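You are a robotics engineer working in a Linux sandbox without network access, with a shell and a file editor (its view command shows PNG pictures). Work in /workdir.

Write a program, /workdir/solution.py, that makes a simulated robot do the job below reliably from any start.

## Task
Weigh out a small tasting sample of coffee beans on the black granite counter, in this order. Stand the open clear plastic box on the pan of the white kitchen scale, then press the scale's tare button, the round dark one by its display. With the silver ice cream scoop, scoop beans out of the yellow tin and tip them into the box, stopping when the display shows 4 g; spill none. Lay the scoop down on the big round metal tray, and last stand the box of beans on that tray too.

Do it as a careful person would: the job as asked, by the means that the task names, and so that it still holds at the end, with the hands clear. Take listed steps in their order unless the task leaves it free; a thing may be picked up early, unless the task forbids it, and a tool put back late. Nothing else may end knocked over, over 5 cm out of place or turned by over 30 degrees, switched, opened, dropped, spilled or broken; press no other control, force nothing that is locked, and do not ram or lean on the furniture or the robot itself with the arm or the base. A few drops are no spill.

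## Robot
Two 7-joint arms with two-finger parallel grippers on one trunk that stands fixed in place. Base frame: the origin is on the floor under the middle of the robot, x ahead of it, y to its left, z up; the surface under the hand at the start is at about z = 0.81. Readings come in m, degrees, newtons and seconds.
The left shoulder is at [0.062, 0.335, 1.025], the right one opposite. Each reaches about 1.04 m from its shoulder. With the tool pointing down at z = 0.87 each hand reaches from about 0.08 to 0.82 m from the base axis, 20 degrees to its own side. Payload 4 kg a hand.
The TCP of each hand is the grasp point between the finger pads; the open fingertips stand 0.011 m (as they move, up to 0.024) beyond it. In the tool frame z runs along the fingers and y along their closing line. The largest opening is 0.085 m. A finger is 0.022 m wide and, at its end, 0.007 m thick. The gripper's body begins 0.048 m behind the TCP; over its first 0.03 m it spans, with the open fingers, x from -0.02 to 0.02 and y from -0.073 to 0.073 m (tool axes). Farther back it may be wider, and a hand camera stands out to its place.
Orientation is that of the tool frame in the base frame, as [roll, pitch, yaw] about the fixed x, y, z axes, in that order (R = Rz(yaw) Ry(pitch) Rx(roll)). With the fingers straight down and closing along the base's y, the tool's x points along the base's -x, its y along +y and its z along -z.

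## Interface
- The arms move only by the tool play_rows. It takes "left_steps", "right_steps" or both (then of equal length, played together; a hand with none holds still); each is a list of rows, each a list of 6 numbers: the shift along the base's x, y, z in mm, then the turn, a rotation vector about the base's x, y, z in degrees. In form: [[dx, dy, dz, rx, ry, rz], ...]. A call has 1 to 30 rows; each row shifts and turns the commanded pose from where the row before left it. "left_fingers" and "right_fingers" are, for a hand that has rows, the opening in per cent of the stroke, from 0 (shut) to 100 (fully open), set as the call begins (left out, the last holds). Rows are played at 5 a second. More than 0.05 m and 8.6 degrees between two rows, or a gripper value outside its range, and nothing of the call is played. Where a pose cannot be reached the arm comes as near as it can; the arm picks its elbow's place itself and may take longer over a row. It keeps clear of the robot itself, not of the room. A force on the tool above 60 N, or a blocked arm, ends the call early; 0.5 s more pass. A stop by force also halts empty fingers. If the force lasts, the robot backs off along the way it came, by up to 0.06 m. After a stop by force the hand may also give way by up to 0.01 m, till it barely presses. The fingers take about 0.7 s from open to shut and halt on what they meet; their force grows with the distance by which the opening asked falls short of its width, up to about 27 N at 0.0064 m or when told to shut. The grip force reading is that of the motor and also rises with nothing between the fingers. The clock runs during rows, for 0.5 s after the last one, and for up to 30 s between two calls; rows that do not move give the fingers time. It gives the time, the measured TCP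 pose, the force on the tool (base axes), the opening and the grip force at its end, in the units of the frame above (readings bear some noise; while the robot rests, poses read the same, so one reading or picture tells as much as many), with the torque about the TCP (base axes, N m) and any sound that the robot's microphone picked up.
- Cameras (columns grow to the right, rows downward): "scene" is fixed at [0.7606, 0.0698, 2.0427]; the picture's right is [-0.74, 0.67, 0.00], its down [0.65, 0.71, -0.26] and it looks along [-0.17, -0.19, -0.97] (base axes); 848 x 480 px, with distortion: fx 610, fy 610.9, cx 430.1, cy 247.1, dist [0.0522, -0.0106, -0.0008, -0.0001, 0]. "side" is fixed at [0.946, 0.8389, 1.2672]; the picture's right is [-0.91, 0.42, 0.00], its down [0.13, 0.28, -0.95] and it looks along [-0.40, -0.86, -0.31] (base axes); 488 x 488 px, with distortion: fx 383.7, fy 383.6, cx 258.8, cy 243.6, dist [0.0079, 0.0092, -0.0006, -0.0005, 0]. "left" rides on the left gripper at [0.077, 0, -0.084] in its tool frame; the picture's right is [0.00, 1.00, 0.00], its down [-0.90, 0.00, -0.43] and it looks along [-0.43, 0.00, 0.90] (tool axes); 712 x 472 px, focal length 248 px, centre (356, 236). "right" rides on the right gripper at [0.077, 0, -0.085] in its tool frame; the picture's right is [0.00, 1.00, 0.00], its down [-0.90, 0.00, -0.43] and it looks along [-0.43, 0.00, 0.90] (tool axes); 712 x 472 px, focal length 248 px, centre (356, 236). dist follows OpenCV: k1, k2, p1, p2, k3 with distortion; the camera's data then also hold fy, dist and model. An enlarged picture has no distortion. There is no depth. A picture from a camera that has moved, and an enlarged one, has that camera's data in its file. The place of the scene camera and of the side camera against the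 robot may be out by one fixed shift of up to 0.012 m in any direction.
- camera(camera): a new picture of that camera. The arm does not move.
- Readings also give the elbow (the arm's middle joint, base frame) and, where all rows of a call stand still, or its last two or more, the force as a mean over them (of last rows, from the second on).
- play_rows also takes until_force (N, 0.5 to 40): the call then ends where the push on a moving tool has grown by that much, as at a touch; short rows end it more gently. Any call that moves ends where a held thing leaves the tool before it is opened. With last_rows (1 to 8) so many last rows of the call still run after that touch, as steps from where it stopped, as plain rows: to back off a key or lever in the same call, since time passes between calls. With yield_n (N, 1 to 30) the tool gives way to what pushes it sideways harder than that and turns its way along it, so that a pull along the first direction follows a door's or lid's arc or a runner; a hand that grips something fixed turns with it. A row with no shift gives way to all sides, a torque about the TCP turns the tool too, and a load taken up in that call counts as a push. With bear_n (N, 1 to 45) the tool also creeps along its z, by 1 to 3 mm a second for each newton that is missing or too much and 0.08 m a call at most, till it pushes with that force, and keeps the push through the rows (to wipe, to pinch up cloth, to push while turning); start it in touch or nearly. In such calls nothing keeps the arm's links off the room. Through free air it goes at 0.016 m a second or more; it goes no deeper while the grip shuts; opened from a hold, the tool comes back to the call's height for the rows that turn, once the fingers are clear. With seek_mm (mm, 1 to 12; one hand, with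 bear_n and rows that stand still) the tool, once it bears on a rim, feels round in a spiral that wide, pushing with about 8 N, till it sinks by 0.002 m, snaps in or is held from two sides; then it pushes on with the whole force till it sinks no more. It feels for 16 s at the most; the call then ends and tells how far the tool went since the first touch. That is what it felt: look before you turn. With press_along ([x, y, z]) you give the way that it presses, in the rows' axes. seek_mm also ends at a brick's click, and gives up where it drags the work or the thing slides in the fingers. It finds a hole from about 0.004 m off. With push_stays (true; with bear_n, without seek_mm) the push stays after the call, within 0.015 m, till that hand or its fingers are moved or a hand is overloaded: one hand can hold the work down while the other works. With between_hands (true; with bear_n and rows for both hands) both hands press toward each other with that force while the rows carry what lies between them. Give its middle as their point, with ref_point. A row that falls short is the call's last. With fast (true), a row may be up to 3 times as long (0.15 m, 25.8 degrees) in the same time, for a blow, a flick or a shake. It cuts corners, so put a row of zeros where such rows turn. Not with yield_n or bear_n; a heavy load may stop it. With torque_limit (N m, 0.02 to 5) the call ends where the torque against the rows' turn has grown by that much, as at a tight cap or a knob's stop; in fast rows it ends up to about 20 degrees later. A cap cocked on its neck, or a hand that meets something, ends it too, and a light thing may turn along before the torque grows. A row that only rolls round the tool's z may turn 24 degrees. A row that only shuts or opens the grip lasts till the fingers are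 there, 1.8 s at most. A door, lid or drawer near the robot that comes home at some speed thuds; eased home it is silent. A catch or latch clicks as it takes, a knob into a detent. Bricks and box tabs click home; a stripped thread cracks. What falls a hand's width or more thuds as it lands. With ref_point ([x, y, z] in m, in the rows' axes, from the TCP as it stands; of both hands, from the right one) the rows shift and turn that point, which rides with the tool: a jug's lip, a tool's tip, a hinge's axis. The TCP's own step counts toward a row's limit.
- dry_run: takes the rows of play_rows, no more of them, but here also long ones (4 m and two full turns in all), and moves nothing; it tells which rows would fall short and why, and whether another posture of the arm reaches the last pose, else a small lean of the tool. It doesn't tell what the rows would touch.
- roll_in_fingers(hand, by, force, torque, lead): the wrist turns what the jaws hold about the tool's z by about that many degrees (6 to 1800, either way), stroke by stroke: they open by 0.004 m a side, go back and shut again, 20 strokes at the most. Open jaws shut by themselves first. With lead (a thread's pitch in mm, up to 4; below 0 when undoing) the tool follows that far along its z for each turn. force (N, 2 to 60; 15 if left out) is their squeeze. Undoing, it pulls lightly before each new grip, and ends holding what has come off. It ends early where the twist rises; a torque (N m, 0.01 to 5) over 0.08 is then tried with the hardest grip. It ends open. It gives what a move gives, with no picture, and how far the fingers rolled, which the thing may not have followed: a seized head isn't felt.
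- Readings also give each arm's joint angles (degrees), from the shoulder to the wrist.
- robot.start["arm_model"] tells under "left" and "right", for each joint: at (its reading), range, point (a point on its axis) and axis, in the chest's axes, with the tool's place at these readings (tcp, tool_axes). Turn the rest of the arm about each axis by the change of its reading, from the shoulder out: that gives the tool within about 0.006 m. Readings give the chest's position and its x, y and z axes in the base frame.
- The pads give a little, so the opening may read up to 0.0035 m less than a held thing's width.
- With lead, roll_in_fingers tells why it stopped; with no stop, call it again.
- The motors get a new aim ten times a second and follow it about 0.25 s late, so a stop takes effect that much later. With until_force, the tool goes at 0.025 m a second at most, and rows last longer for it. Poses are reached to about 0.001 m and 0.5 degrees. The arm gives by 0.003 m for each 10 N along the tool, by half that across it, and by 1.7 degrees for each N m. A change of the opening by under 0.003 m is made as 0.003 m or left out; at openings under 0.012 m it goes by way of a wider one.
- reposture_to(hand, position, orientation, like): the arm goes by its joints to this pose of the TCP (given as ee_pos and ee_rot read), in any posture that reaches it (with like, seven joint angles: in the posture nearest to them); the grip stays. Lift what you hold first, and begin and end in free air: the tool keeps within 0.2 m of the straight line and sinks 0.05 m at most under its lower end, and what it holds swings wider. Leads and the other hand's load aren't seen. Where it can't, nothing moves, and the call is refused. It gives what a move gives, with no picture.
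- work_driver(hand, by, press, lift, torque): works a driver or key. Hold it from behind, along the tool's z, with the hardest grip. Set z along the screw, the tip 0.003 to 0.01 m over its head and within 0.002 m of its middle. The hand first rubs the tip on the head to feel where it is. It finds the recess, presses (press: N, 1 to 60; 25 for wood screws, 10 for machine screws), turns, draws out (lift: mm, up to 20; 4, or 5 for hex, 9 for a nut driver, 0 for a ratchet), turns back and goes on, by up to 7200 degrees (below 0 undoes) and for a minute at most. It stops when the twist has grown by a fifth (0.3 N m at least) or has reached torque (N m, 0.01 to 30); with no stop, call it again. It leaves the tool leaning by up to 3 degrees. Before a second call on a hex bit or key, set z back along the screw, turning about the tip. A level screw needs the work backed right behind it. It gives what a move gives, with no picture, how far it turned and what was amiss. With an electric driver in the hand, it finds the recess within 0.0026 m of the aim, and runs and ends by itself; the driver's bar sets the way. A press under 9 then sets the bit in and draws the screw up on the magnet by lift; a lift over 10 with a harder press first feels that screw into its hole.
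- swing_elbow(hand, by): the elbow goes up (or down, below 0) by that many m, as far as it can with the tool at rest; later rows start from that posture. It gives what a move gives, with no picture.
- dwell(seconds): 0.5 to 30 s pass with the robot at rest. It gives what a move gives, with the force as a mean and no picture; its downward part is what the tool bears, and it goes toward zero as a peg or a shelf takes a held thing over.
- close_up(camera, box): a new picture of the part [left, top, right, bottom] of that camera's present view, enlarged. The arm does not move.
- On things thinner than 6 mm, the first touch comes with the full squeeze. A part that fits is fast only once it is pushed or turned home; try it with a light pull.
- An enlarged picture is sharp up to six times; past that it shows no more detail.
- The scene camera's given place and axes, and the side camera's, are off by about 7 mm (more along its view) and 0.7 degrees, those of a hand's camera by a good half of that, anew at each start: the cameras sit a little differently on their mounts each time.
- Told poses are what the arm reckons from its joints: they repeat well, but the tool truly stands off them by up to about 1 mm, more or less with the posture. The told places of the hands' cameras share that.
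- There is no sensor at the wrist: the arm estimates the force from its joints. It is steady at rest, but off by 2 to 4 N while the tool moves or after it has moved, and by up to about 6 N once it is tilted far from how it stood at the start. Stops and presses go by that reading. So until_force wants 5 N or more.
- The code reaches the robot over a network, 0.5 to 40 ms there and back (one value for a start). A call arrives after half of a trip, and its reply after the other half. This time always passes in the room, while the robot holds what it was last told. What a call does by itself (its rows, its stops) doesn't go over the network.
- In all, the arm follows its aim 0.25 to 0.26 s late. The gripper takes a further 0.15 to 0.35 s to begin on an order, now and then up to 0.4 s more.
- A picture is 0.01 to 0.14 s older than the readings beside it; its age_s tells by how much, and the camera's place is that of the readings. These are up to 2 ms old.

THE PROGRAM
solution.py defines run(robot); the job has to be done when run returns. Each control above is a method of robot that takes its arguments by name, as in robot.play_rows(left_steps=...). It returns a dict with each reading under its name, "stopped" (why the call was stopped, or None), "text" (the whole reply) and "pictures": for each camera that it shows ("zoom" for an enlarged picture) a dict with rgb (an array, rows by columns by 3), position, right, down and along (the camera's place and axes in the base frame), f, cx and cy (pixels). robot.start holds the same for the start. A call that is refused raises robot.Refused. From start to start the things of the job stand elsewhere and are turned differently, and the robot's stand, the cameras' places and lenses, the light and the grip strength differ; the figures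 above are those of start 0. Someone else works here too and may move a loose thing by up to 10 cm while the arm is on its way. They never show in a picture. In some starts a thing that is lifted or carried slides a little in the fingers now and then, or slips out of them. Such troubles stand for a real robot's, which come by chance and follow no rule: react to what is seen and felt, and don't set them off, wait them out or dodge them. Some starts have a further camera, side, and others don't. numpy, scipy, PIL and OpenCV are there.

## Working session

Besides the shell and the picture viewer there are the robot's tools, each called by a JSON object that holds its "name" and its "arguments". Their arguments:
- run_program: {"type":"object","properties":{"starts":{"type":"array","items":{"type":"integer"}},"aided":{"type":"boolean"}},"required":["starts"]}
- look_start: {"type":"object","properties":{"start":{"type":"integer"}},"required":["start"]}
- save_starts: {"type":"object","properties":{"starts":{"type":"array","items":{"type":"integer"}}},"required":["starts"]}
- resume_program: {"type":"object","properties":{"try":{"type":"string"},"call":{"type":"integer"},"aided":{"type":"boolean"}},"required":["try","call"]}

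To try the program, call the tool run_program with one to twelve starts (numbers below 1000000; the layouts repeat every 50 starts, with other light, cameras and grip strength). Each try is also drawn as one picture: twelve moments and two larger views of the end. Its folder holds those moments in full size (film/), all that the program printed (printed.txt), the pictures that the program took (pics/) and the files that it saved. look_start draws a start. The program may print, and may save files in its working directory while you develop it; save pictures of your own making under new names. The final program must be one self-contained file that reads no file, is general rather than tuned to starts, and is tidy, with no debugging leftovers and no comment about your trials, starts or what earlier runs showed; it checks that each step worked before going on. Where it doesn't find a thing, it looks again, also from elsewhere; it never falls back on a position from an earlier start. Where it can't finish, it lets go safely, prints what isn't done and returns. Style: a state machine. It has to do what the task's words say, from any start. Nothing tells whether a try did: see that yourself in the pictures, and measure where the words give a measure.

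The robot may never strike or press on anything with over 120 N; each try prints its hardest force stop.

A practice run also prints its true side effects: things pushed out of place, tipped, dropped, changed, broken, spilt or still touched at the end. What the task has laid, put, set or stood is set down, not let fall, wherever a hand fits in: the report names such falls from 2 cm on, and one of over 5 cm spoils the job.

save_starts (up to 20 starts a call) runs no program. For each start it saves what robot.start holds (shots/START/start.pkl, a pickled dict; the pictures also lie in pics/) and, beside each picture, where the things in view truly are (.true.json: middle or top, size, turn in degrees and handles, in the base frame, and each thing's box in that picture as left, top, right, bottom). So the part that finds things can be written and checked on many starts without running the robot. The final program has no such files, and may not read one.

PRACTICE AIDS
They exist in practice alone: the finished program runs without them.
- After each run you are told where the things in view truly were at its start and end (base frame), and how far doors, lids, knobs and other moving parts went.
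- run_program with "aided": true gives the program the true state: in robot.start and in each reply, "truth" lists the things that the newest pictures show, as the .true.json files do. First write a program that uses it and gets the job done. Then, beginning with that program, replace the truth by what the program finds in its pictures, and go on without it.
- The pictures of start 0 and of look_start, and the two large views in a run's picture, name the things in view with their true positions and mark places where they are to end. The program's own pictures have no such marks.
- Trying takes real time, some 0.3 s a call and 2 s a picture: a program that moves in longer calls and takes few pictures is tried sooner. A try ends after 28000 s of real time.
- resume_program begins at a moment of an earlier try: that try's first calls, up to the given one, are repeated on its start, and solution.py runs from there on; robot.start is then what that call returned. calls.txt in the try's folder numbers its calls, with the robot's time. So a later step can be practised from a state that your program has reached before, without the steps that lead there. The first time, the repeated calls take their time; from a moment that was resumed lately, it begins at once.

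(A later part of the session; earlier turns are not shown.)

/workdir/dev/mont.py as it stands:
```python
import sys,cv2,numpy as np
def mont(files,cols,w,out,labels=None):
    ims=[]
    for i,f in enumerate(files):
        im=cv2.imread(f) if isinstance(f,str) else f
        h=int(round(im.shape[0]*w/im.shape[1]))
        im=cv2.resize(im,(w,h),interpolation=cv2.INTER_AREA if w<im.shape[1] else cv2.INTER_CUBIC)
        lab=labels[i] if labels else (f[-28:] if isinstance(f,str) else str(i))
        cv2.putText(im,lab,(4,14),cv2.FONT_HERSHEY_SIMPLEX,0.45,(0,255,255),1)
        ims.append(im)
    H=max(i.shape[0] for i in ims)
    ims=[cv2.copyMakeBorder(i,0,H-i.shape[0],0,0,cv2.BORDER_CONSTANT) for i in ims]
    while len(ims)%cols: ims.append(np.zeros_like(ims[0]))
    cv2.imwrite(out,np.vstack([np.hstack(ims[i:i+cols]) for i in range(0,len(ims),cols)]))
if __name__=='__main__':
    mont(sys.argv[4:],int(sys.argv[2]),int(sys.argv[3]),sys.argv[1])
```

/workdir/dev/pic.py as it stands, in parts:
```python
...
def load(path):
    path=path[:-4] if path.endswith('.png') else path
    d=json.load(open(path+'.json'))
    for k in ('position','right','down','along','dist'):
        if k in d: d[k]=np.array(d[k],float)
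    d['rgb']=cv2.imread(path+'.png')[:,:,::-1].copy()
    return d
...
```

```bash
cd /workdir; cat solution.py; cat dev/base.py; cat shots/0/pics/000_scene.true.json; cat shots/0/pics/000_scene.json; cat shots/0/pics/000_left.json; cat runs/013_start213/printed.txt | head -120
```

```text
import sys; sys.path.insert(0,'/workdir/dev')
from exp import *
import builtins
def run(robot):
    V=(int(os.getcwd().split('start')[-1])//50)%4
    b=X(robot); T=b.truth
    def cen(n): return np.array(T[n]['centre'])
    pan=np.array(T['kitchen scale pan']['top']); btn=np.array(T['kitchen scale tare button']['handles'][0])
    def bg(c,yaw,z,s):
        R=rz(yaw); return (np.array([c[0],c[1],z+0.061-0.008])+R@[0,0.042,0],R@rx(-7)@tool([0,0,-1],[s,0,0]))
    t=(btn+[0,0,0.024],tool([0,0,-1],[0,-1,0])); view=(pan+[0.037,-0.15,0.15],tool([0.0,0,-1],[-1,0,0]))
    b.path('left',[(np.array([0.52,0.38,1.1]),tool([0,0,-1],[-0.2,-1,0]))],step=0.12,ang=20,fast=True)
    dy,y2,s=0,90,1; d=bg(pan,y2,0.828,s)
    for k in range(3):
        g=bg(cen('food box'),T['food box']['yaw']+dy,Z,s); c0=cen('food box')
        b.path('right',[up(g,0.06)],f=40,step=0.1,ang=20,fast=True)
        if np.linalg.norm(cen('food box')-c0)<0.003: break
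    b.path('right',[g]); b.play('right',[[0]*6],0)
    b.path('right',[up(g,0.06),up(d,0.04),up(d,0.005),d])
    b.play('right',[[0]*6],40); b.path('right',[up(d,0.08),up(t,0.13)])
    b.path('right',[up(t,0.002)],f=0)
    b.path('right',[up(t,-0.008)],step=0.002,until_force=8)
    b.path('right',[up(t,0.13),view],step=0.1,ang=20,fast=True)
    pic=robot.camera(camera='right')['pictures']['right']
    def read(tag): print('READ',tag,b.s['t']); b.zoom('right',pan+[-0.02,0,0.02],0.085,pic)
    def bowl(tag):
        print('BOWL',tag,b.s['t']); b.upd(robot.close_up(camera='left',box=[281,105,431,205]))
    for k in range(3):
        sp=cen('ice cream scoop'); Rs=rz(T['ice cream scoop']['yaw']); g=(np.array([sp[0],sp[1],Z])+Rs@PG,Rs@RG)
        b.path('left',[up(g,0.14)],f=60,step=0.1,ang=20,fast=True)
        if np.linalg.norm(cen('ice cream scoop')-sp)<0.003: break
    b.path('left',[up(g,0.02),g]); b.play('left',[[0]*6],0); b.path('left',[up(g,0.15)],f=0)
    CP=38
    def roll_for(tilt): return np.degrees(np.arccos(np.cos(np.radians(tilt))/np.cos(np.radians(CP))))
    def P(h2,ro,z=0.065,dy=0.015): return lip_pose(pan+[0,dy,0],h2,0,z,CP,ro,BOWL)
    C=[]
    for h in (-90,-75,-60):
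        for h2 in (-70,-55,-40):
            D=dig2(cen('coffee bean tin'),h,0.02,0.035)
            C.append((sim(b,'left',[D[0],D[-1],lip_pose(cen('coffee bean tin'),h,0.024,0.13,CP)]+[P(h2,ro) for ro in (0,60,115)])[0],h,h2))
    print(sorted(C)[-4:]); _,h,h2=max(C)
    def L(x,z,th,ro=0): return lip_pose(cen('coffee bean tin'),h,x,z,th,ro)
    def shake(n,v,**k):
        v=np.array(v,float); b.play('left',[np.r_[v,0,0,0],np.r_[-v,0,0,0]]*n,**k)
    def dig(depth,x1):
        D=dig2(cen('coffee bean tin'),h,depth,x1)
        b.path('left',[L(0.008,0.13,70)],step=0.1,ang=15,fast=True); b.path('left',D[1:2]); b.path('left',D[2:]+[L(0.03,0.065,CP)],step=0.012,ang=5)
        bowl('dug'); shake(2,[0,0,25]); bowl('shaken')
        b.path('left',[L(0.024,0.13,CP),P(h2,0,0.15),P(h2,0,0.09),P(h2,0)]); bowl('at box')
    def pulse(tilt,kind,A):
        p0,R0=b.pose('left'); p,R=P(h2,roll_for(tilt)); D=dense([(p0,R0),(p,R)],0.04,8)
        if kind=='lin':
            w=(R@RG.T)[:,2]; d=unit([0.3*w[0],w[1],0])*A/1000
            if A: D+=[(p+d,R),(p,R)]
        else: D+=[P(h2,roll_for(tilt)+A),(p,R)]
        rows=[np.r_[(c[0]-a[0])*1000,Rot.from_matrix(c[1]@a[1].T).as_rotvec(degrees=True)] for a,c in zip(D[:-1],D[1:])]
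        b.play('left',rows,fast=True)
    kinds=[[('lin',0),('lin',30)],[('lin',20),('rot',12)],[('lin',40),('lin',40)],[('rot',24),('rot',24)]][V]
    for k,(kind,A) in enumerate(kinds):
        dig(0.019,0.035)
        for tilt in np.arange(CP+0.5,96,2.5):
            pulse(tilt,kind,A); read('%s%d tilt %.1f'%(kind,A,tilt))
        b.path('left',[P(h2,115)]); read('empty'); bowl('empty')
        b.path('left',[P(h2,0),P(h2,-80)],step=0.1,ang=20,fast=True); read('under')
        if k==1:
            shake(3,[0,0,70],fast=True); read('under shaken'); bowl('shaken')
            b.upd(robot.dwell(seconds=8)); read('under waited')
        b.path('left',[P(h2,0),P(h2,0,0.15)],step=0.1,ang=20,fast=True)
        if k==0: b.path('left',[L(0.024,0.13,CP)])
    b.tell('coffee bean tin','food box','ice cream scoop')
import numpy as np, pickle, os, time
from scipy.spatial.transform import Rotation as Rot
def R_of(rpy): return Rot.from_euler('xyz',rpy,degrees=True).as_matrix()
def unit(v): v=np.array(v,float); return v/np.linalg.norm(v)
def tool(z,xhint):
    z=unit(z); x=np.array(xhint,float); x=unit(x-z*(x@z)); return np.c_[x,np.cross(z,x),z]
def Rv(v): return Rot.from_rotvec(np.radians(v)).as_matrix()
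CAM=np.array([0.077,0,-0.0845]); CAMZ=unit([-0.43,0,0.9026])
class B:
    def __init__(s,robot):
        s.r=robot; s.s=dict(robot.start); s.truth={}; s.upd(robot.start)
    def upd(s,r):
        s.s.update(r)
        for t in r.get('truth',[]) or []: s.truth[t['name']]=t
        return r
    def pose(s,h): return np.array(s.s[h+'_ee_pos']),R_of(s.s[h+'_ee_rot'])
    def rows(s,p0,R0,p,R,step=0.04,ang=8):
        w=Rot.from_matrix(R@R0.T).as_rotvec(degrees=True); d=np.array(p)-p0
        n=max(1,int(np.ceil(max(np.linalg.norm(d)/step,np.linalg.norm(w)/ang))))
        return [list(np.r_[d*1000,w]/n)]*n
    def play(s,h,rows,f=None,**k):
        for i in range(0,len(rows),30):
            a={h+'_steps':[[float(x) for x in r] for r in rows[i:i+30]]}
            if f is not None: a[h+'_fingers']=f
            r=s.upd(s.r.play_rows(**a,**k))
            if r['stopped']: print('stopped',r['stopped']); break
        return r
    def move(s,h,p,R=None,f=None,step=0.04,ang=8,**k):
        p0,R0=s.pose(h)
        if R is None: R=R0
        r=s.play(h,s.rows(p0,R0,p,R,step,ang),f,**k)
        p1,R1=s.pose(h)
        print('move',h,np.round(p,3),'err',np.round((p1-p)*1000,1),round(np.degrees(Rot.from_matrix(R1@R.T).magnitude()),1),'F',r[h+'_force'],'q',r[h+'_joint angles'])
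        return r
    def look(s,h,target,view,dist,xhint):
        v=unit(view); Rc=tool(v,xhint); Rt=tool(CAMZ,[1,0,0]); R=Rc@Rt.T
        return s.move(h,np.array(target)-v*dist-R@CAM,R)
    def px(s,pic,P):
        d=np.array(P)-pic['position']; z=d@pic['along']
        return np.array([pic['cx']+pic['f']*(d@pic['right'])/z,pic['cy']+pic['f']*(d@pic['down'])/z]),z
    def zoom(s,cam,P,rad,pic=None):
        if pic is None: pic=s.upd(s.r.camera(camera=cam))['pictures'][cam]
        c,z=s.px(pic,P); r=rad*pic['f']/z
        H,W=pic['rgb'].shape[:2]
        box=[int(max(0,c[0]-r*1.5)),int(max(0,c[1]-r)),int(min(W,c[0]+r*1.5)),int(min(H,c[1]+r))]
        return s.upd(s.r.close_up(camera=cam,box=box))
{"time_s": 0.0, "things": [{"name": "food box", "centre": [0.5, -0.296, 0.84], "size": [0.162, 0.09, 0.061], "yaw": -90.0, "tilt": 0, "foot_top_z": [0.81, 0.871], "box": [371, 154, 447, 230]}, {"name": "kitchen scale pan", "top": [0.638, -0.096, 0.828], "size": [0.146, 0.14], "yaw": -90.0}, {"name": "kitchen scale tare button", "centre": [0.534, -0.151, 0.829], "handles": [[0.534, -0.151, 0.831]], "moves": "slides", "axis": [0.0, 0.0, -1.0], "now": -0.0, "shut_open": [0.0, 0.002], "box": [440, 252, 449, 261]}, {"name": "ice cream scoop", "centre": [0.484, 0.248, 0.823], "size": [0.19, 0.048, 0.026], "yaw": 31.0, "tilt": 0, "foot_top_z": [0.81, 0.836], "handles": [[0.448, 0.226, 0.823]], "box": [583, 340, 619, 439]}, {"name": "coffee bean tin", "centre": [0.793, 0.08, 0.852], "size": [0.09, 0.09, 0.085], "yaw": -91.0, "tilt": 0, "foot_top_z": [0.81, 0.895], "box": [402, 409, 452, 462]}, {"name": "serving tray", "centre": [0.848, -0.439, 0.819], "size": [0.38, 0.38, 0.018], "yaw": 95.0, "tilt": 0, "foot_top_z": [0.81, 0.828], "box": [139, 167, 331, 353]}, {"name": "lid", "centre":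 [0.48, -0.496, 0.818], "size": [0.17, 0.098, 0.017], "yaw": -90.0, "tilt": 0, "foot_top_z": [0.81, 0.827], "box": [318, 92, 392, 166]}, {"name": "kitchen scale", "centre": [0.62, -0.096, 0.819], "size": [0.17, 0.22, 0.018], "yaw": -90.0, "tilt": 0, "foot_top_z": [0.81, 0.828], "box": [367, 243, 496, 370]}]}{"position": [0.7606, 0.0698, 2.0427], "right": [-0.7387, 0.674, 0.0], "down": [0.6514, 0.714, -0.2568], "along": [-0.1731, -0.1897, -0.9665], "f": 610.0, "cx": 430.1, "cy": 247.1, "fy": 610.9, "dist": [0.0522, -0.0106, -0.0008, -0.0001, 0], "model": "radial", "age_s": 0.07}{"position": [0.3763, 0.0783, 1.1696], "right": [0.0006, 1.0, 0.0009], "down": [0.9033, -0.0009, 0.429], "along": [0.429, 0.0006, -0.9033], "f": 248.4, "cx": 356.0, "cy": 236.0, "age_s": 0.033}path left [0.52 0.38 1.1 ] err [-0.2 -0.7  0.1] 0.2 F [-0.3, 1.5, -0.5] M [-0.24, -0.08, -0.01] w 0.0852 t 2.1 real 3.6
path right [ 0.496 -0.111  0.923] err [-0.2  0.   0.3] 0.3 F [1.4, 1.3, -1.0] M [-0.08, 0.06, -0.04] w 0.0343 t 3.6 real 2.4
path right [ 0.496 -0.111  0.863] err [-0.1  0.6 -0.9] 0.3 F [2.7, -0.9, 0.2] M [0.18, 0.14, -0.1] w 0.0343 t 4.6 real 1.6
path right [0.596 0.094 0.881] err [ 0.3 -0.8  0.2] 0.1 F [0.5, -0.2, -0.7] M [0.02, 0.04, 0.07] w 0.0067 t 9.5 real 9.2
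path right [0.534 0.039 0.985] err [ 0.   0.  -0.7] 0.1 F [1.0, 0.9, 1.8] M [0.02, 0.01, -0.08] w 0.0341 t 16.1 real 21.3
path right [0.534 0.039 0.857] err [-0.7  0.1 -0.4] 0.1 F [2.8, 0.8, -0.4] M [-0.03, 0.42, -0.03] w 0.0 t 17.5 real 7.2
stopped stopped in row 5 (right hand): the force on the tool changed by as much as was asked; the commanded pose now lies on the row's line, as far along as the tool got
path right [0.534 0.039 0.847] err [-0.4  0.3  5.8] 0.1 F [1.1, -0.4, 2.6] M [0.12, 0.18, -0.09] w 0.0 t 19.1 real 6.4
path right [ 0.675 -0.056  0.978] err [-19.7  13.    0.2] 13.0 F [0.7, 0.3, -0.1] M [-0.06, 0.1, -0.09] w 0.0 t 22.4 real 15.5
path left [0.658 0.297 0.97 ] err [ 0.5  1.7 -0.7] 0.2 F [-0.4, 1.1, -0.1] M [0.2, 0.0, -0.14] w 0.0511 t 26.1 real 15.3
path left [0.658 0.297 0.83 ] err [ 0.4 -0.8  1.6] 0.7 F [2.4, -0.3, 6.7] M [-0.08, 1.47, 0.3] w 0.0511 t 27.5 real 6.8
path left [0.658 0.297 0.98 ] err [-0.4  0.4 -1.4] 0.3 F [-0.4, 0.7, -1.9] M [0.2, -0.02, -0.01] w 0.0269 t 30.5 real 8.2
[(-4.6, -90, -40), (-2.8, -75, -40), (-1.8, -60, -40), (5.2, -90, -55)]
path left [0.457 0.326 1.082] err [ 0.4 -0.2  0.1] 0.4 F [1.3, 1.9, 0.8] M [-0.26, 0.19, 0.01] w 0.0269 t 34.3 real 17.5
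path left [0.457 0.326 0.997] err [-0.2  0.7  1. ] 0.2 F [0.1, 1.4, -0.4] M [-0.17, 0.06, -0.01] w 0.0269 t 36.2 real 9.8
path left [0.457 0.371 0.967] err [ 0.6 -0.8  0.1] 0.4 F [0.5, 0.6, -1.2] M [-0.01, 0.14, -0.09] w 0.0269 t 39.8 real 21.1
BOWL dug 39.8
BOWL shaken 41.1
path left [0.58  0.191 0.952] err [ 0.3 -0.1  0.5] 0.4 F [0.2, 0.6, 1.4] M [0.09, 0.24, 0.12] w 0.0269 t 43.9 real 12.8
BOWL at box 43.9
READ lin0 tilt 38.5 44.7
READ lin0 tilt 41.0 45.7
READ lin0 tilt 43.5 46.5
READ lin0 tilt 46.0 47.3
READ lin0 tilt 48.5 48.1
READ lin0 tilt 51.0 49.0
READ lin0 tilt 53.5 50.5
READ lin0 tilt 56.0 51.3
READ lin0 tilt 58.5 52.9
READ lin0 tilt 61.0 53.7
READ lin0 tilt 63.5 54.5
READ lin0 tilt 66.0 55.2
READ lin0 tilt 68.5 56.0
READ lin0 tilt 71.0 56.8
READ lin0 tilt 73.5 57.6
READ lin0 tilt 76.0 58.4
READ lin0 tilt 78.5 59.2
READ lin0 tilt 81.0 60.0
READ lin0 tilt 83.5 60.7
READ lin0 tilt 86.0 61.7
READ lin0 tilt 88.5 62.5
READ lin0 tilt 91.0 63.3
READ lin0 tilt 93.5 64.1
path left [0.581 0.191 0.954] err [ 0.4 -0.1  0.2] 0.2 F [0.6, 1.9, -1.4] M [0.23, 0.11, -0.27] w 0.0269 t 65.3 real 6.4
READ empty 65.3
BOWL empty 65.3
path left [0.58  0.191 0.953] err [-0.4  0.4  0.9] 0.3 F [2.2, 2.5, -1.4] M [-0.05, 0.34, -0.16] w 0.0269 t 69.5 real 23.0
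READ under 69.5
path left [0.58  0.191 1.037] err [-0.4 -0.8 -0.7] 0.2 F [0.5, 0.2, -0.3] M [0.07, 0.23, -0.05] w 0.0269 t 71.2 real 11.7
path left [0.457 0.373 1.032] err [0.2 0.8 0.3] 0.3 F [1.5, 0.7, 0.2] M [-0.03, 0.26, 0.04] w 0.0269 t 73.0 real 11.8
path left [0.457 0.322 1.082] err [ 0.1 -0.4  0.6] 0.3 F [1.0, 1.7, -1.2] M [-0.26, 0.27, 0.07] w 0.0269 t 74.2 real 10.4
path left [0.457 0.322 0.997] err [ 0.4  0.  -0.9] 0.3 F [0.8, 1.1, -0.3] M [-0.2, 0.21, 0.23] w 0.0269 t 75.4 real 6.3
path left [0.457 0.367 0.967] err [-0.9 -0.   0.2] 0.4 F [1.0, 1.2, -1.3] M [0.02, 0.22, 0.01] w 0.0269 t 78.9 real 39.7
BOWL dug 78.9
BOWL shaken 80.3
path left [0.58  0.191 0.952] err [ 0.1 -0.1 -0.7] 0.2 F [0.9, 1.6, 0.4] M [-0.05, 0.23, 0.04] w 0.0269 t 83.1 real 19.9
BOWL at box 83.1
READ lin30 tilt 38.5 84.4
READ lin30 tilt 41.0 86.6
READ lin30 tilt 43.5 87.8
READ lin30 tilt 46.0 89.7
READ lin30 tilt 48.5 91.0
READ lin30 tilt 51.0 92.4
READ lin30 tilt 53.5 93.7
READ lin30 tilt 56.0 95.0
READ lin30 tilt 58.5 96.4
READ lin30 tilt 61.0 97.7
READ lin30 tilt 63.5 99.1
READ lin30 tilt 66.0 100.4
READ lin30 tilt 68.5 101.7
READ lin30 tilt 71.0 102.9
READ lin30 tilt 73.5 104.1
READ lin30 tilt 76.0 105.3
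READ lin30 tilt 78.5 106.5
READ lin30 tilt 81.0 107.8
READ lin30 tilt 83.5 109.1
READ lin30 tilt 86.0 110.5
READ lin30 tilt 88.5 111.6
READ lin30 tilt 91.0 113.6
READ lin30 tilt 93.5 114.8
path left [0.581 0.191 0.954] err [-0.6 -0.8 -0.4] 0.5 F [-0.2, 1.6, -0.4] M [0.34, 0.25, -0.08] w 0.0269 t 116.0 real 6.0
READ empty 116.0
BOWL empty 116.0
path left [0.58  0.191 0.953] err [ 0.5 -0.4  0.3] 0.4 F [1.9, 2.3, -0.5] M [-0.04, 0.17, -0.05] w 0.0269 t 120.3 real 23.0
READ under 120.3
READ under shaken 122.9
BOWL shaken 122.9
READ under waited 131.5
path left [0.58  0.191 1.037] err [-0.   0.  -0.1] 0.3 F [0.1, 0.8, 0.2] M [0.08, 0.06, 0.0] w 0.0269 t 133.3 real 9.8
  truth {'name': 'coffee bean tin', 'centre': [0.456, 0.272, 0.852], 'size': [0.09, 0.09, 0.085], 'yaw': 179.0, 'tilt': 0, 'foot_top_z': [0.81, 0.895]}
  truth {'name': 'food box', 'centre': [0.637, 0.094, 0.858], 'size': [0.162, 0.09, 0.061], 'yaw': 90.0, 'tilt': 0, 'foot_top_z': [0.828, 0.889]}
  truth {'name': 'ice cream scoop', 'centre': [0.601, 0.161, 0.994], 'size': [0.19, 0.048, 0.026], 'yaw': -55.0, 'tilt': 41, 'foot_top_z': [0.922, 1.066], 'handles': [[0.583, 0.187, 1.021]]}
```

View /workdir/start0/pics/000_scene.png

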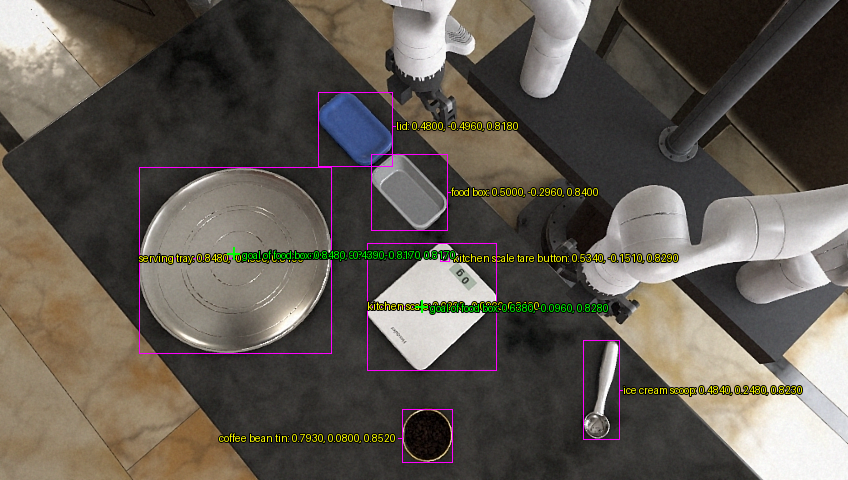

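```bash
cd /workdir; python dev/mont.py /tmp/m.png 3 660 $(for i in 1 2 3 4 5 6 7 8 9 10 11 19; do echo shots/$i/pics/000_scene.png; done); python - <<'E'
import json,glob
for s in range(30):
    T={}
    for f in glob.glob(f'/workdir/shots/{s}/pics/*.true.json'):
        for t in json.load(open(f))['things']: T[t['name']]=t
    def g(n):
        if n not in T: return ' '*19
        t=T[n]; c=t.get('centre'); return '%5.2f %5.2f %5.0f |'%(c[0],c[1],t.get('yaw',0))
    print('%2d'%s,g('kitchen scale'),g('food box'),g('lid'),g('coffee bean tin'),g('ice cream scoop'),g('serving tray'),[ (n,T[n].get('centre')) for n in T if n not in('kitchen scale','food box','lid','coffee bean tin','ice cream scoop','serving tray','kitchen scale pan','kitchen scale tare button')])
E
```

```text
 0  0.62 -0.10   -90 |  0.50 -0.30   -90 |  0.48 -0.50   -90 |  0.79  0.08   -91 |  0.48  0.25    31 |  0.85 -0.44    95 | []
 1  0.62  0.14   -90 |  0.50 -0.06   -90 |  0.48 -0.26   -90 |  0.81  0.20    34 |  0.48  0.38   133 |  0.83 -0.20   161 | []
 2  0.57  0.11   -90 |  0.41 -0.10   -13 |  0.43 -0.29   -90 |  0.42  0.34    48 |  0.61  0.67    83 |  0.84 -0.40  -115 | []
 3  0.65  0.00   -90 |  0.41 -0.15   -42 |  0.51 -0.40   -90 |  0.51  0.39    51 |  0.67  0.38   127 |  0.88 -0.36   -80 | []
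 4  0.57  0.20   -90 |  0.40 -0.01  -154 |  0.43 -0.20   -90 |  0.59  0.35   162 |  0.45  0.56  -123 |  0.78 -0.29   112 | []
 5  0.57  0.11   -90 |  0.48 -0.08    -9 |  0.43 -0.29   -90 |  0.49  0.30  -100 |  0.43  0.54    93 |  0.86 -0.25   168 | []
 6  0.57 -0.07   -90 |  0.45 -0.23   179 |  0.43 -0.47   -90 |  0.38  0.22   -52 |  0.61  0.20   -35 |  0.81 -0.58    92 | []
 7  0.68  0.10   -90 |  0.41 -0.04    12 |  0.54 -0.30   -90 |  0.90  0.31   -92 |  0.53  0.30  -175 |  0.88 -0.34   -80 | []
 8  0.57 -0.15   -90 |  0.46 -0.31  -167 |  0.43 -0.55   -90 |  0.63  0.29    33 |  0.41  0.28    26 |  0.78 -0.53   -81 | [('enamel mug', [0.75, 0.285, 0.848])]
 9  0.57  0.13   -90 |  0.38 -0.04    94 |  0.43 -0.27   -90 |  0.62  0.45    84 |  0.51  0.60    87 |  0.77 -0.24   147 | []
10  0.57  0.07   -90 |  0.40 -0.11   -25 |  0.43 -0.33   -90 |  0.70  0.35   129 |  0.38  0.36   -99 |  0.85 -0.30    74 | [('enamel mug', [0.75, 0.503, 0.848])]
11  0.68  0.00   -90 |  0.46 -0.23   -11 |  0.54 -0.40   -90 |  0.87  0.15   119 |  0.69  0.52   -39 |  0.90 -0.34  -180 | []
12  0.57 -0.04   -90 |  0.40 -0.29    -3 |  0.43 -0.44   -90 |  0.79  0.21  -102 |  0.41  0.24  -123 |  0.79 -0.45  -157 | []
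13  0.62  0.09   -90 |  0.50 -0.07   177 |  0.48 -0.31   -90 |  0.46  0.28   180 |  0.71  0.32    21 |  0.88 -0.30    44 | []
14  0.57  0.00   -90 |  0.41 -0.17   -14 |  0.43 -0.40   -90 |  0.48  0.23     3 |  0.50  0.47  -156 |  0.81 -0.53  -137 | []
15  0.53  0.00   -90 |  0.40 -0.16    -1 |  0.39 -0.40   -90 |  0.66  0.30   102 |  0.40  0.37   102 |  0.81 -0.51   -77 | []
16  0.62 -0.14   -90 |  0.47 -0.35   153 |  0.48 -0.54   -90 |  0.46  0.04    23 |  0.65  0.39   144 |  0.85 -0.54    -5 | []
17  0.57 -0.04   -90 |  0.40 -0.24   136 |  0.43 -0.45   -90 |  0.47  0.19   -74 |  0.45  0.51   -91 |  0.78 -0.51  -146 | []
18  0.57  0.21   -90 |  0.41  0.04     7 |  0.43 -0.19   -90 |  0.55  0.37    13 |  0.43  0.65  -170 |  0.74 -0.31   -97 | []
19  0.77 -0.10    90 |  0.91  0.05  -178 |                      0.72 -0.28  -147 |  0.75 -0.41     5 |  0.58  0.46   -89 | []
20  0.57 -0.12   -90 |  0.49 -0.32  -101 |  0.43 -0.53   -90 |  0.73  0.06   -15 |  0.47  0.08    38 |  0.82 -0.60   179 | []
21  0.71  0.00   -90 |  0.52 -0.07    76 |  0.57 -0.40   -90 |  0.88  0.24   163 |  0.63  0.57    96 |  0.88 -0.40   -73 | []
22  0.57 -0.14   -90 |  0.39 -0.31  -101 |  0.43 -0.54   -90 |  0.76 -0.06     6 |  0.59  0.34   -25 |  0.78 -0.55   133 | []
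23  0.57  0.18   -90 |  0.48 -0.02   -79 |  0.43 -0.22   -90 |  0.43  0.54   -21 |  0.71  0.38  -165 |  0.79 -0.22   -84 | []
24  0.57  0.15   -90 |  0.42 -0.04    33 |  0.43 -0.25   -90 |  0.59  0.33  -176 |  0.45  0.47   -95 |  0.83 -0.39   100 | []
25  0.77 -0.05   -90 |  0.61 -0.25    40 |  0.63 -0.45   -90 |  0.56  0.16   158 |  0.62  0.50    29 |  0.93 -0.38   -90 | []
26  0.57  0.18   -90 |  0.40  0.00   179 |  0.43 -0.22   -90 |  0.77  0.47  -167 |  0.45  0.56  -115 |  0.79 -0.24    85 | []
27  0.69  0.00   -90 |  0.55 -0.17    21 |  0.55 -0.40   -90 |  0.46  0.25  -140 |  0.46  0.43   -85 |  0.85 -0.33   -90 | []
28  0.57 -0.14   -90 |  0.40 -0.26    85 |  0.43 -0.54   -90 |  0.72  0.11  -125 |  0.42  0.24   119 |  0.76 -0.47    -4 | [('enamel mug', [0.75, 0.296, 0.848])]
29  0.57 -0.20   -90 |  0.45 -0.40   -90 |  0.43 -0.60   -90 |  0.75 -0.03   118 |  0.47  0.19  -128 |  0.83 -0.61  -138 | []
```

View /tmp/m.png

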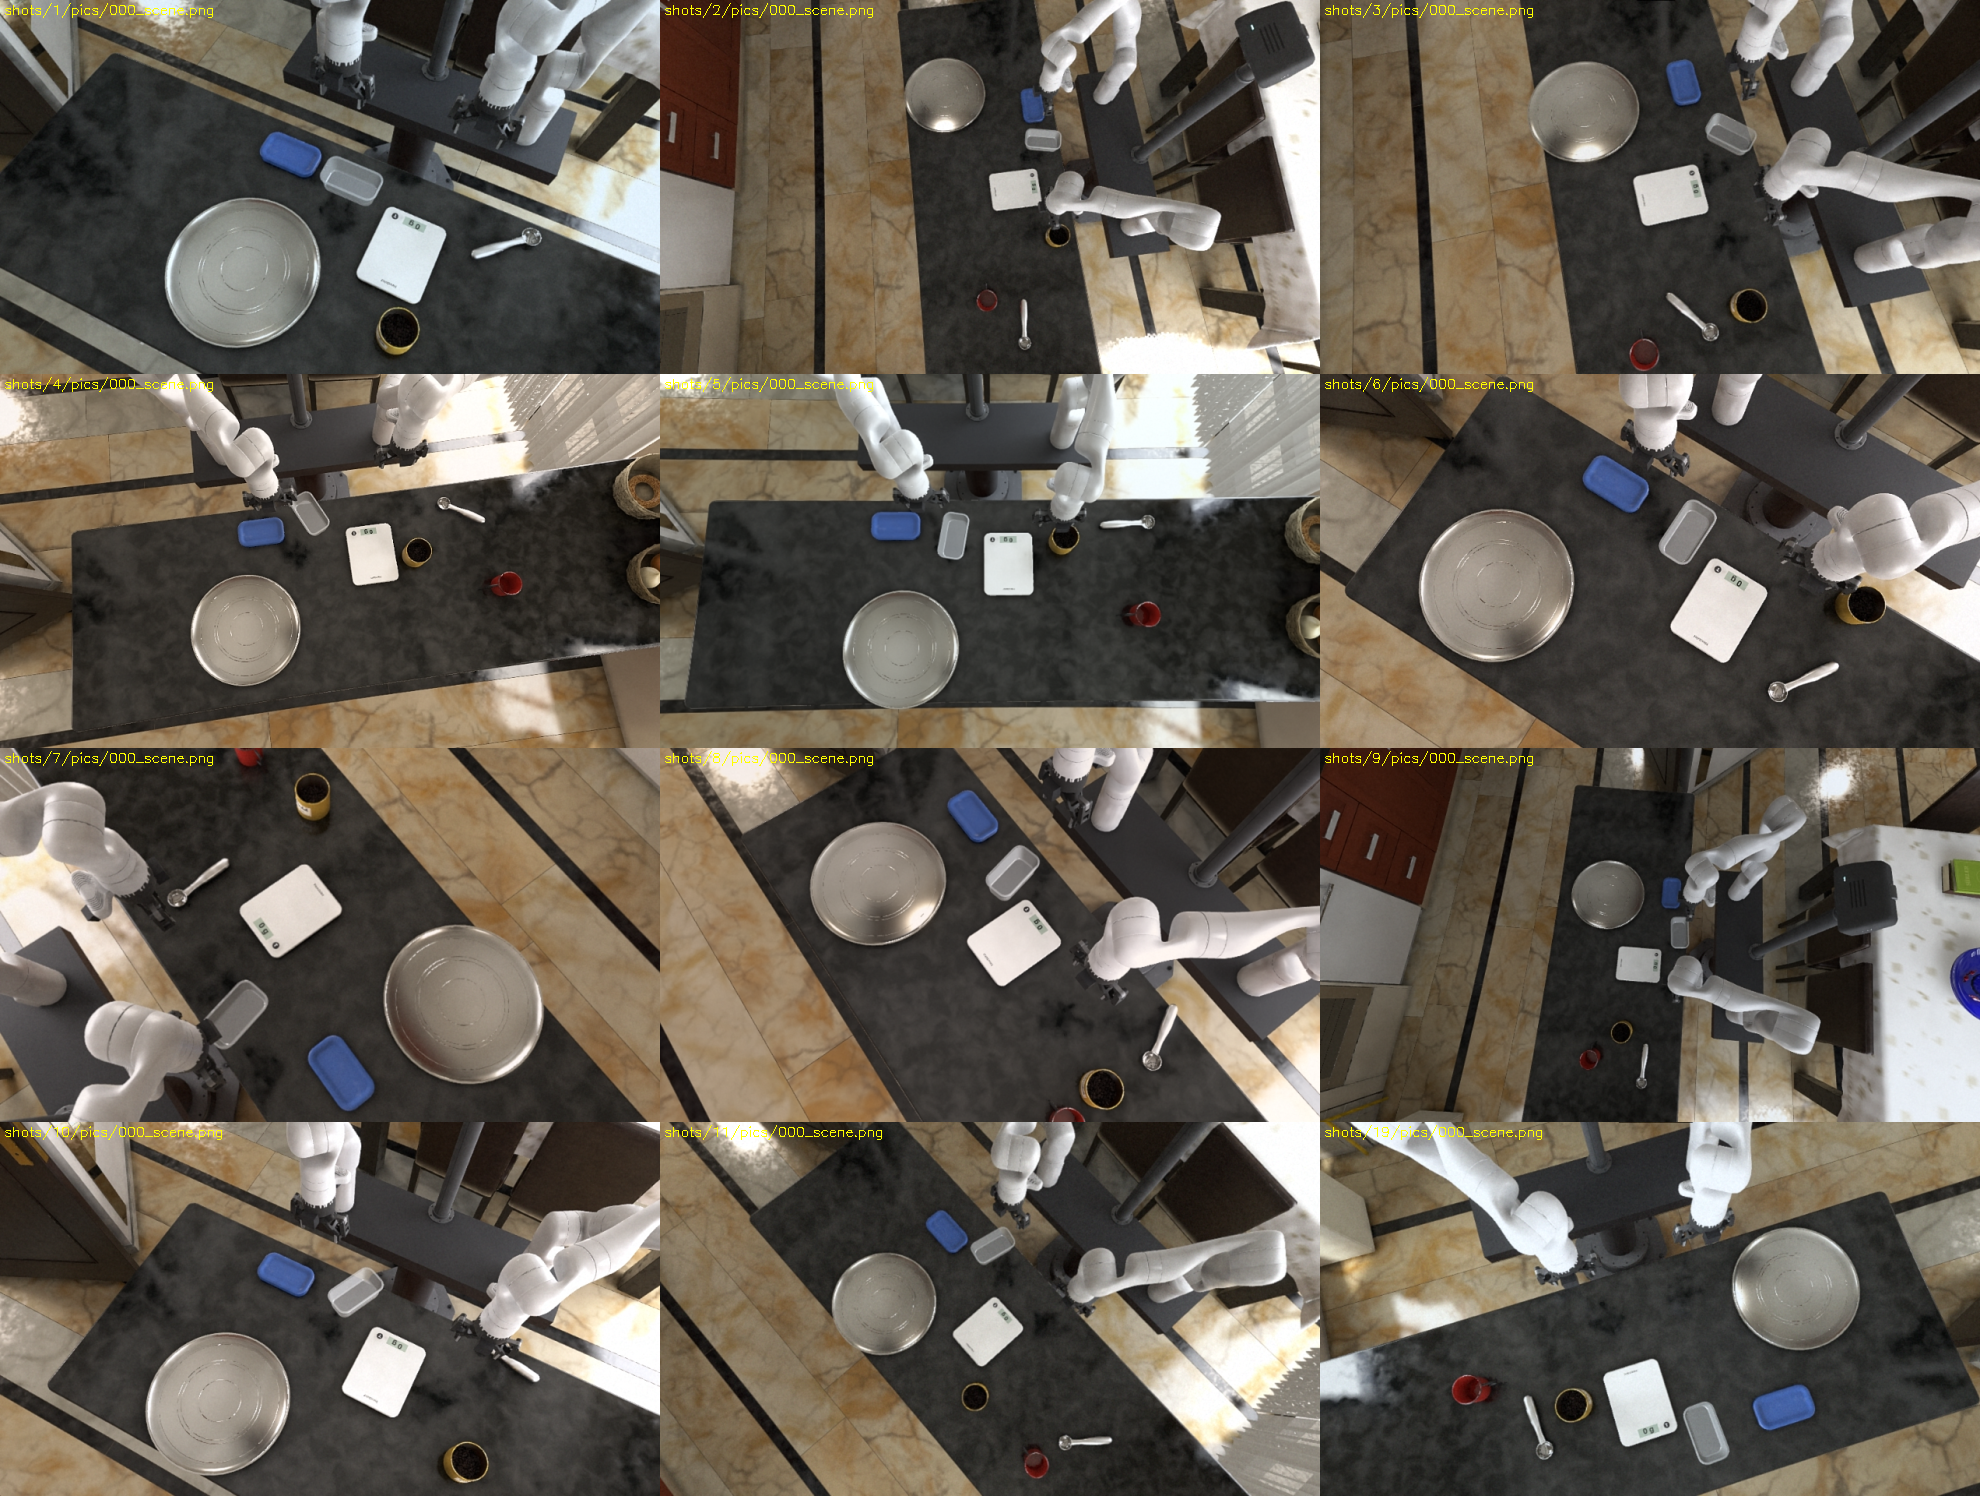

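```bash
cd /workdir; for d in 005_start27 006_start8 007_start20 008_start13 011_start13 013_start213; do echo $d; ls runs/$d/pics | grep png | head -40 | tr '\n' ' '; echo; done; ls runs/006_start8 runs/006_start8/pics | head -30
```

```text
005_start27
000_left.png 000_right.png 000_scene.png 000_side.png 002_left.png 003_zoom.png 005_left.png 006_zoom.png 008_left.png 009_zoom.png 013_left.png 014_zoom.png 016_left.png 017_zoom.png 020_left.png 021_zoom.png 023_side.png 024_zoom.png 026_right.png 027_zoom.png 
006_start8
000_left.png 000_right.png 000_scene.png 000_side.png 006_side.png 007_zoom.png 013_scene.png 014_zoom.png 019_right.png 020_zoom.png 023_right.png 024_zoom.png 031_left.png 032_zoom.png 035_side.png 036_zoom.png 037_left.png 038_zoom.png 041_side.png 042_zoom.png 043_left.png 044_zoom.png 
007_start20
000_left.png 000_right.png 000_scene.png 000_side.png 006_right.png 007_zoom.png 023_right.png 024_zoom.png 028_left.png 029_zoom.png 032_side.png 033_zoom.png 034_left.png 035_zoom.png 038_side.png 039_zoom.png 040_left.png 041_zoom.png 
008_start13
000_left.png 000_right.png 000_scene.png 000_side.png 008_right.png 009_zoom.png 025_right.png 026_zoom.png 035_left.png 036_zoom.png 
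011_start13
041_right.png 042_zoom.png 053_right.png 054_zoom.png 056_left.png 057_zoom.png 060_left.png 061_zoom.png 063_left.png 064_zoom.png 066_left.png 067_zoom.png 070_left.png 071_zoom.png 
013_start213
000_left.png 000_right.png 000_scene.png 000_side.png 014_right.png 025_zoom.png 027_zoom.png 029_zoom.png 031_zoom.png 034_zoom.png 036_zoom.png 038_zoom.png 040_zoom.png 042_zoom.png 044_zoom.png 047_zoom.png 049_zoom.png 051_zoom.png 053_zoom.png 055_zoom.png 057_zoom.png 060_zoom.png 062_zoom.png 064_zoom.png 066_zoom.png 068_zoom.png 070_zoom.png 072_zoom.png 075_zoom.png 077_zoom.png 079_zoom.png 081_zoom.png 082_zoom.png 085_zoom.png 092_zoom.png 094_zoom.png 097_zoom.png 099_zoom.png 101_zoom.png 103_zoom.png 
runs/006_start8:
calls.txt
film
film.png
pics
printed.txt
solution.py

runs/006_start8/pics:
000_left.json
000_left.png
000_right.json
000_right.png
000_scene.json
000_scene.png
000_side.json
000_side.png
006_side.json
006_side.png
007_zoom.json
007_zoom.png
013_scene.json
013_scene.png
014_zoom.json
014_zoom.png
019_right.json
019_right.png
020_zoom.json
020_zoom.png
023_right.json
```

```bash
cd /workdir/runs; python ../dev/mont.py /tmp/m.png 3 660 005_start27/pics/{003,006,009,014,017,021}_zoom.png 006_start8/pics/{019_right,020_zoom,024_zoom,031_left,032_zoom,038_zoom}.png 008_start13/pics/{008_right,009_zoom,026_zoom}.png
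```

```text
(no output)
```

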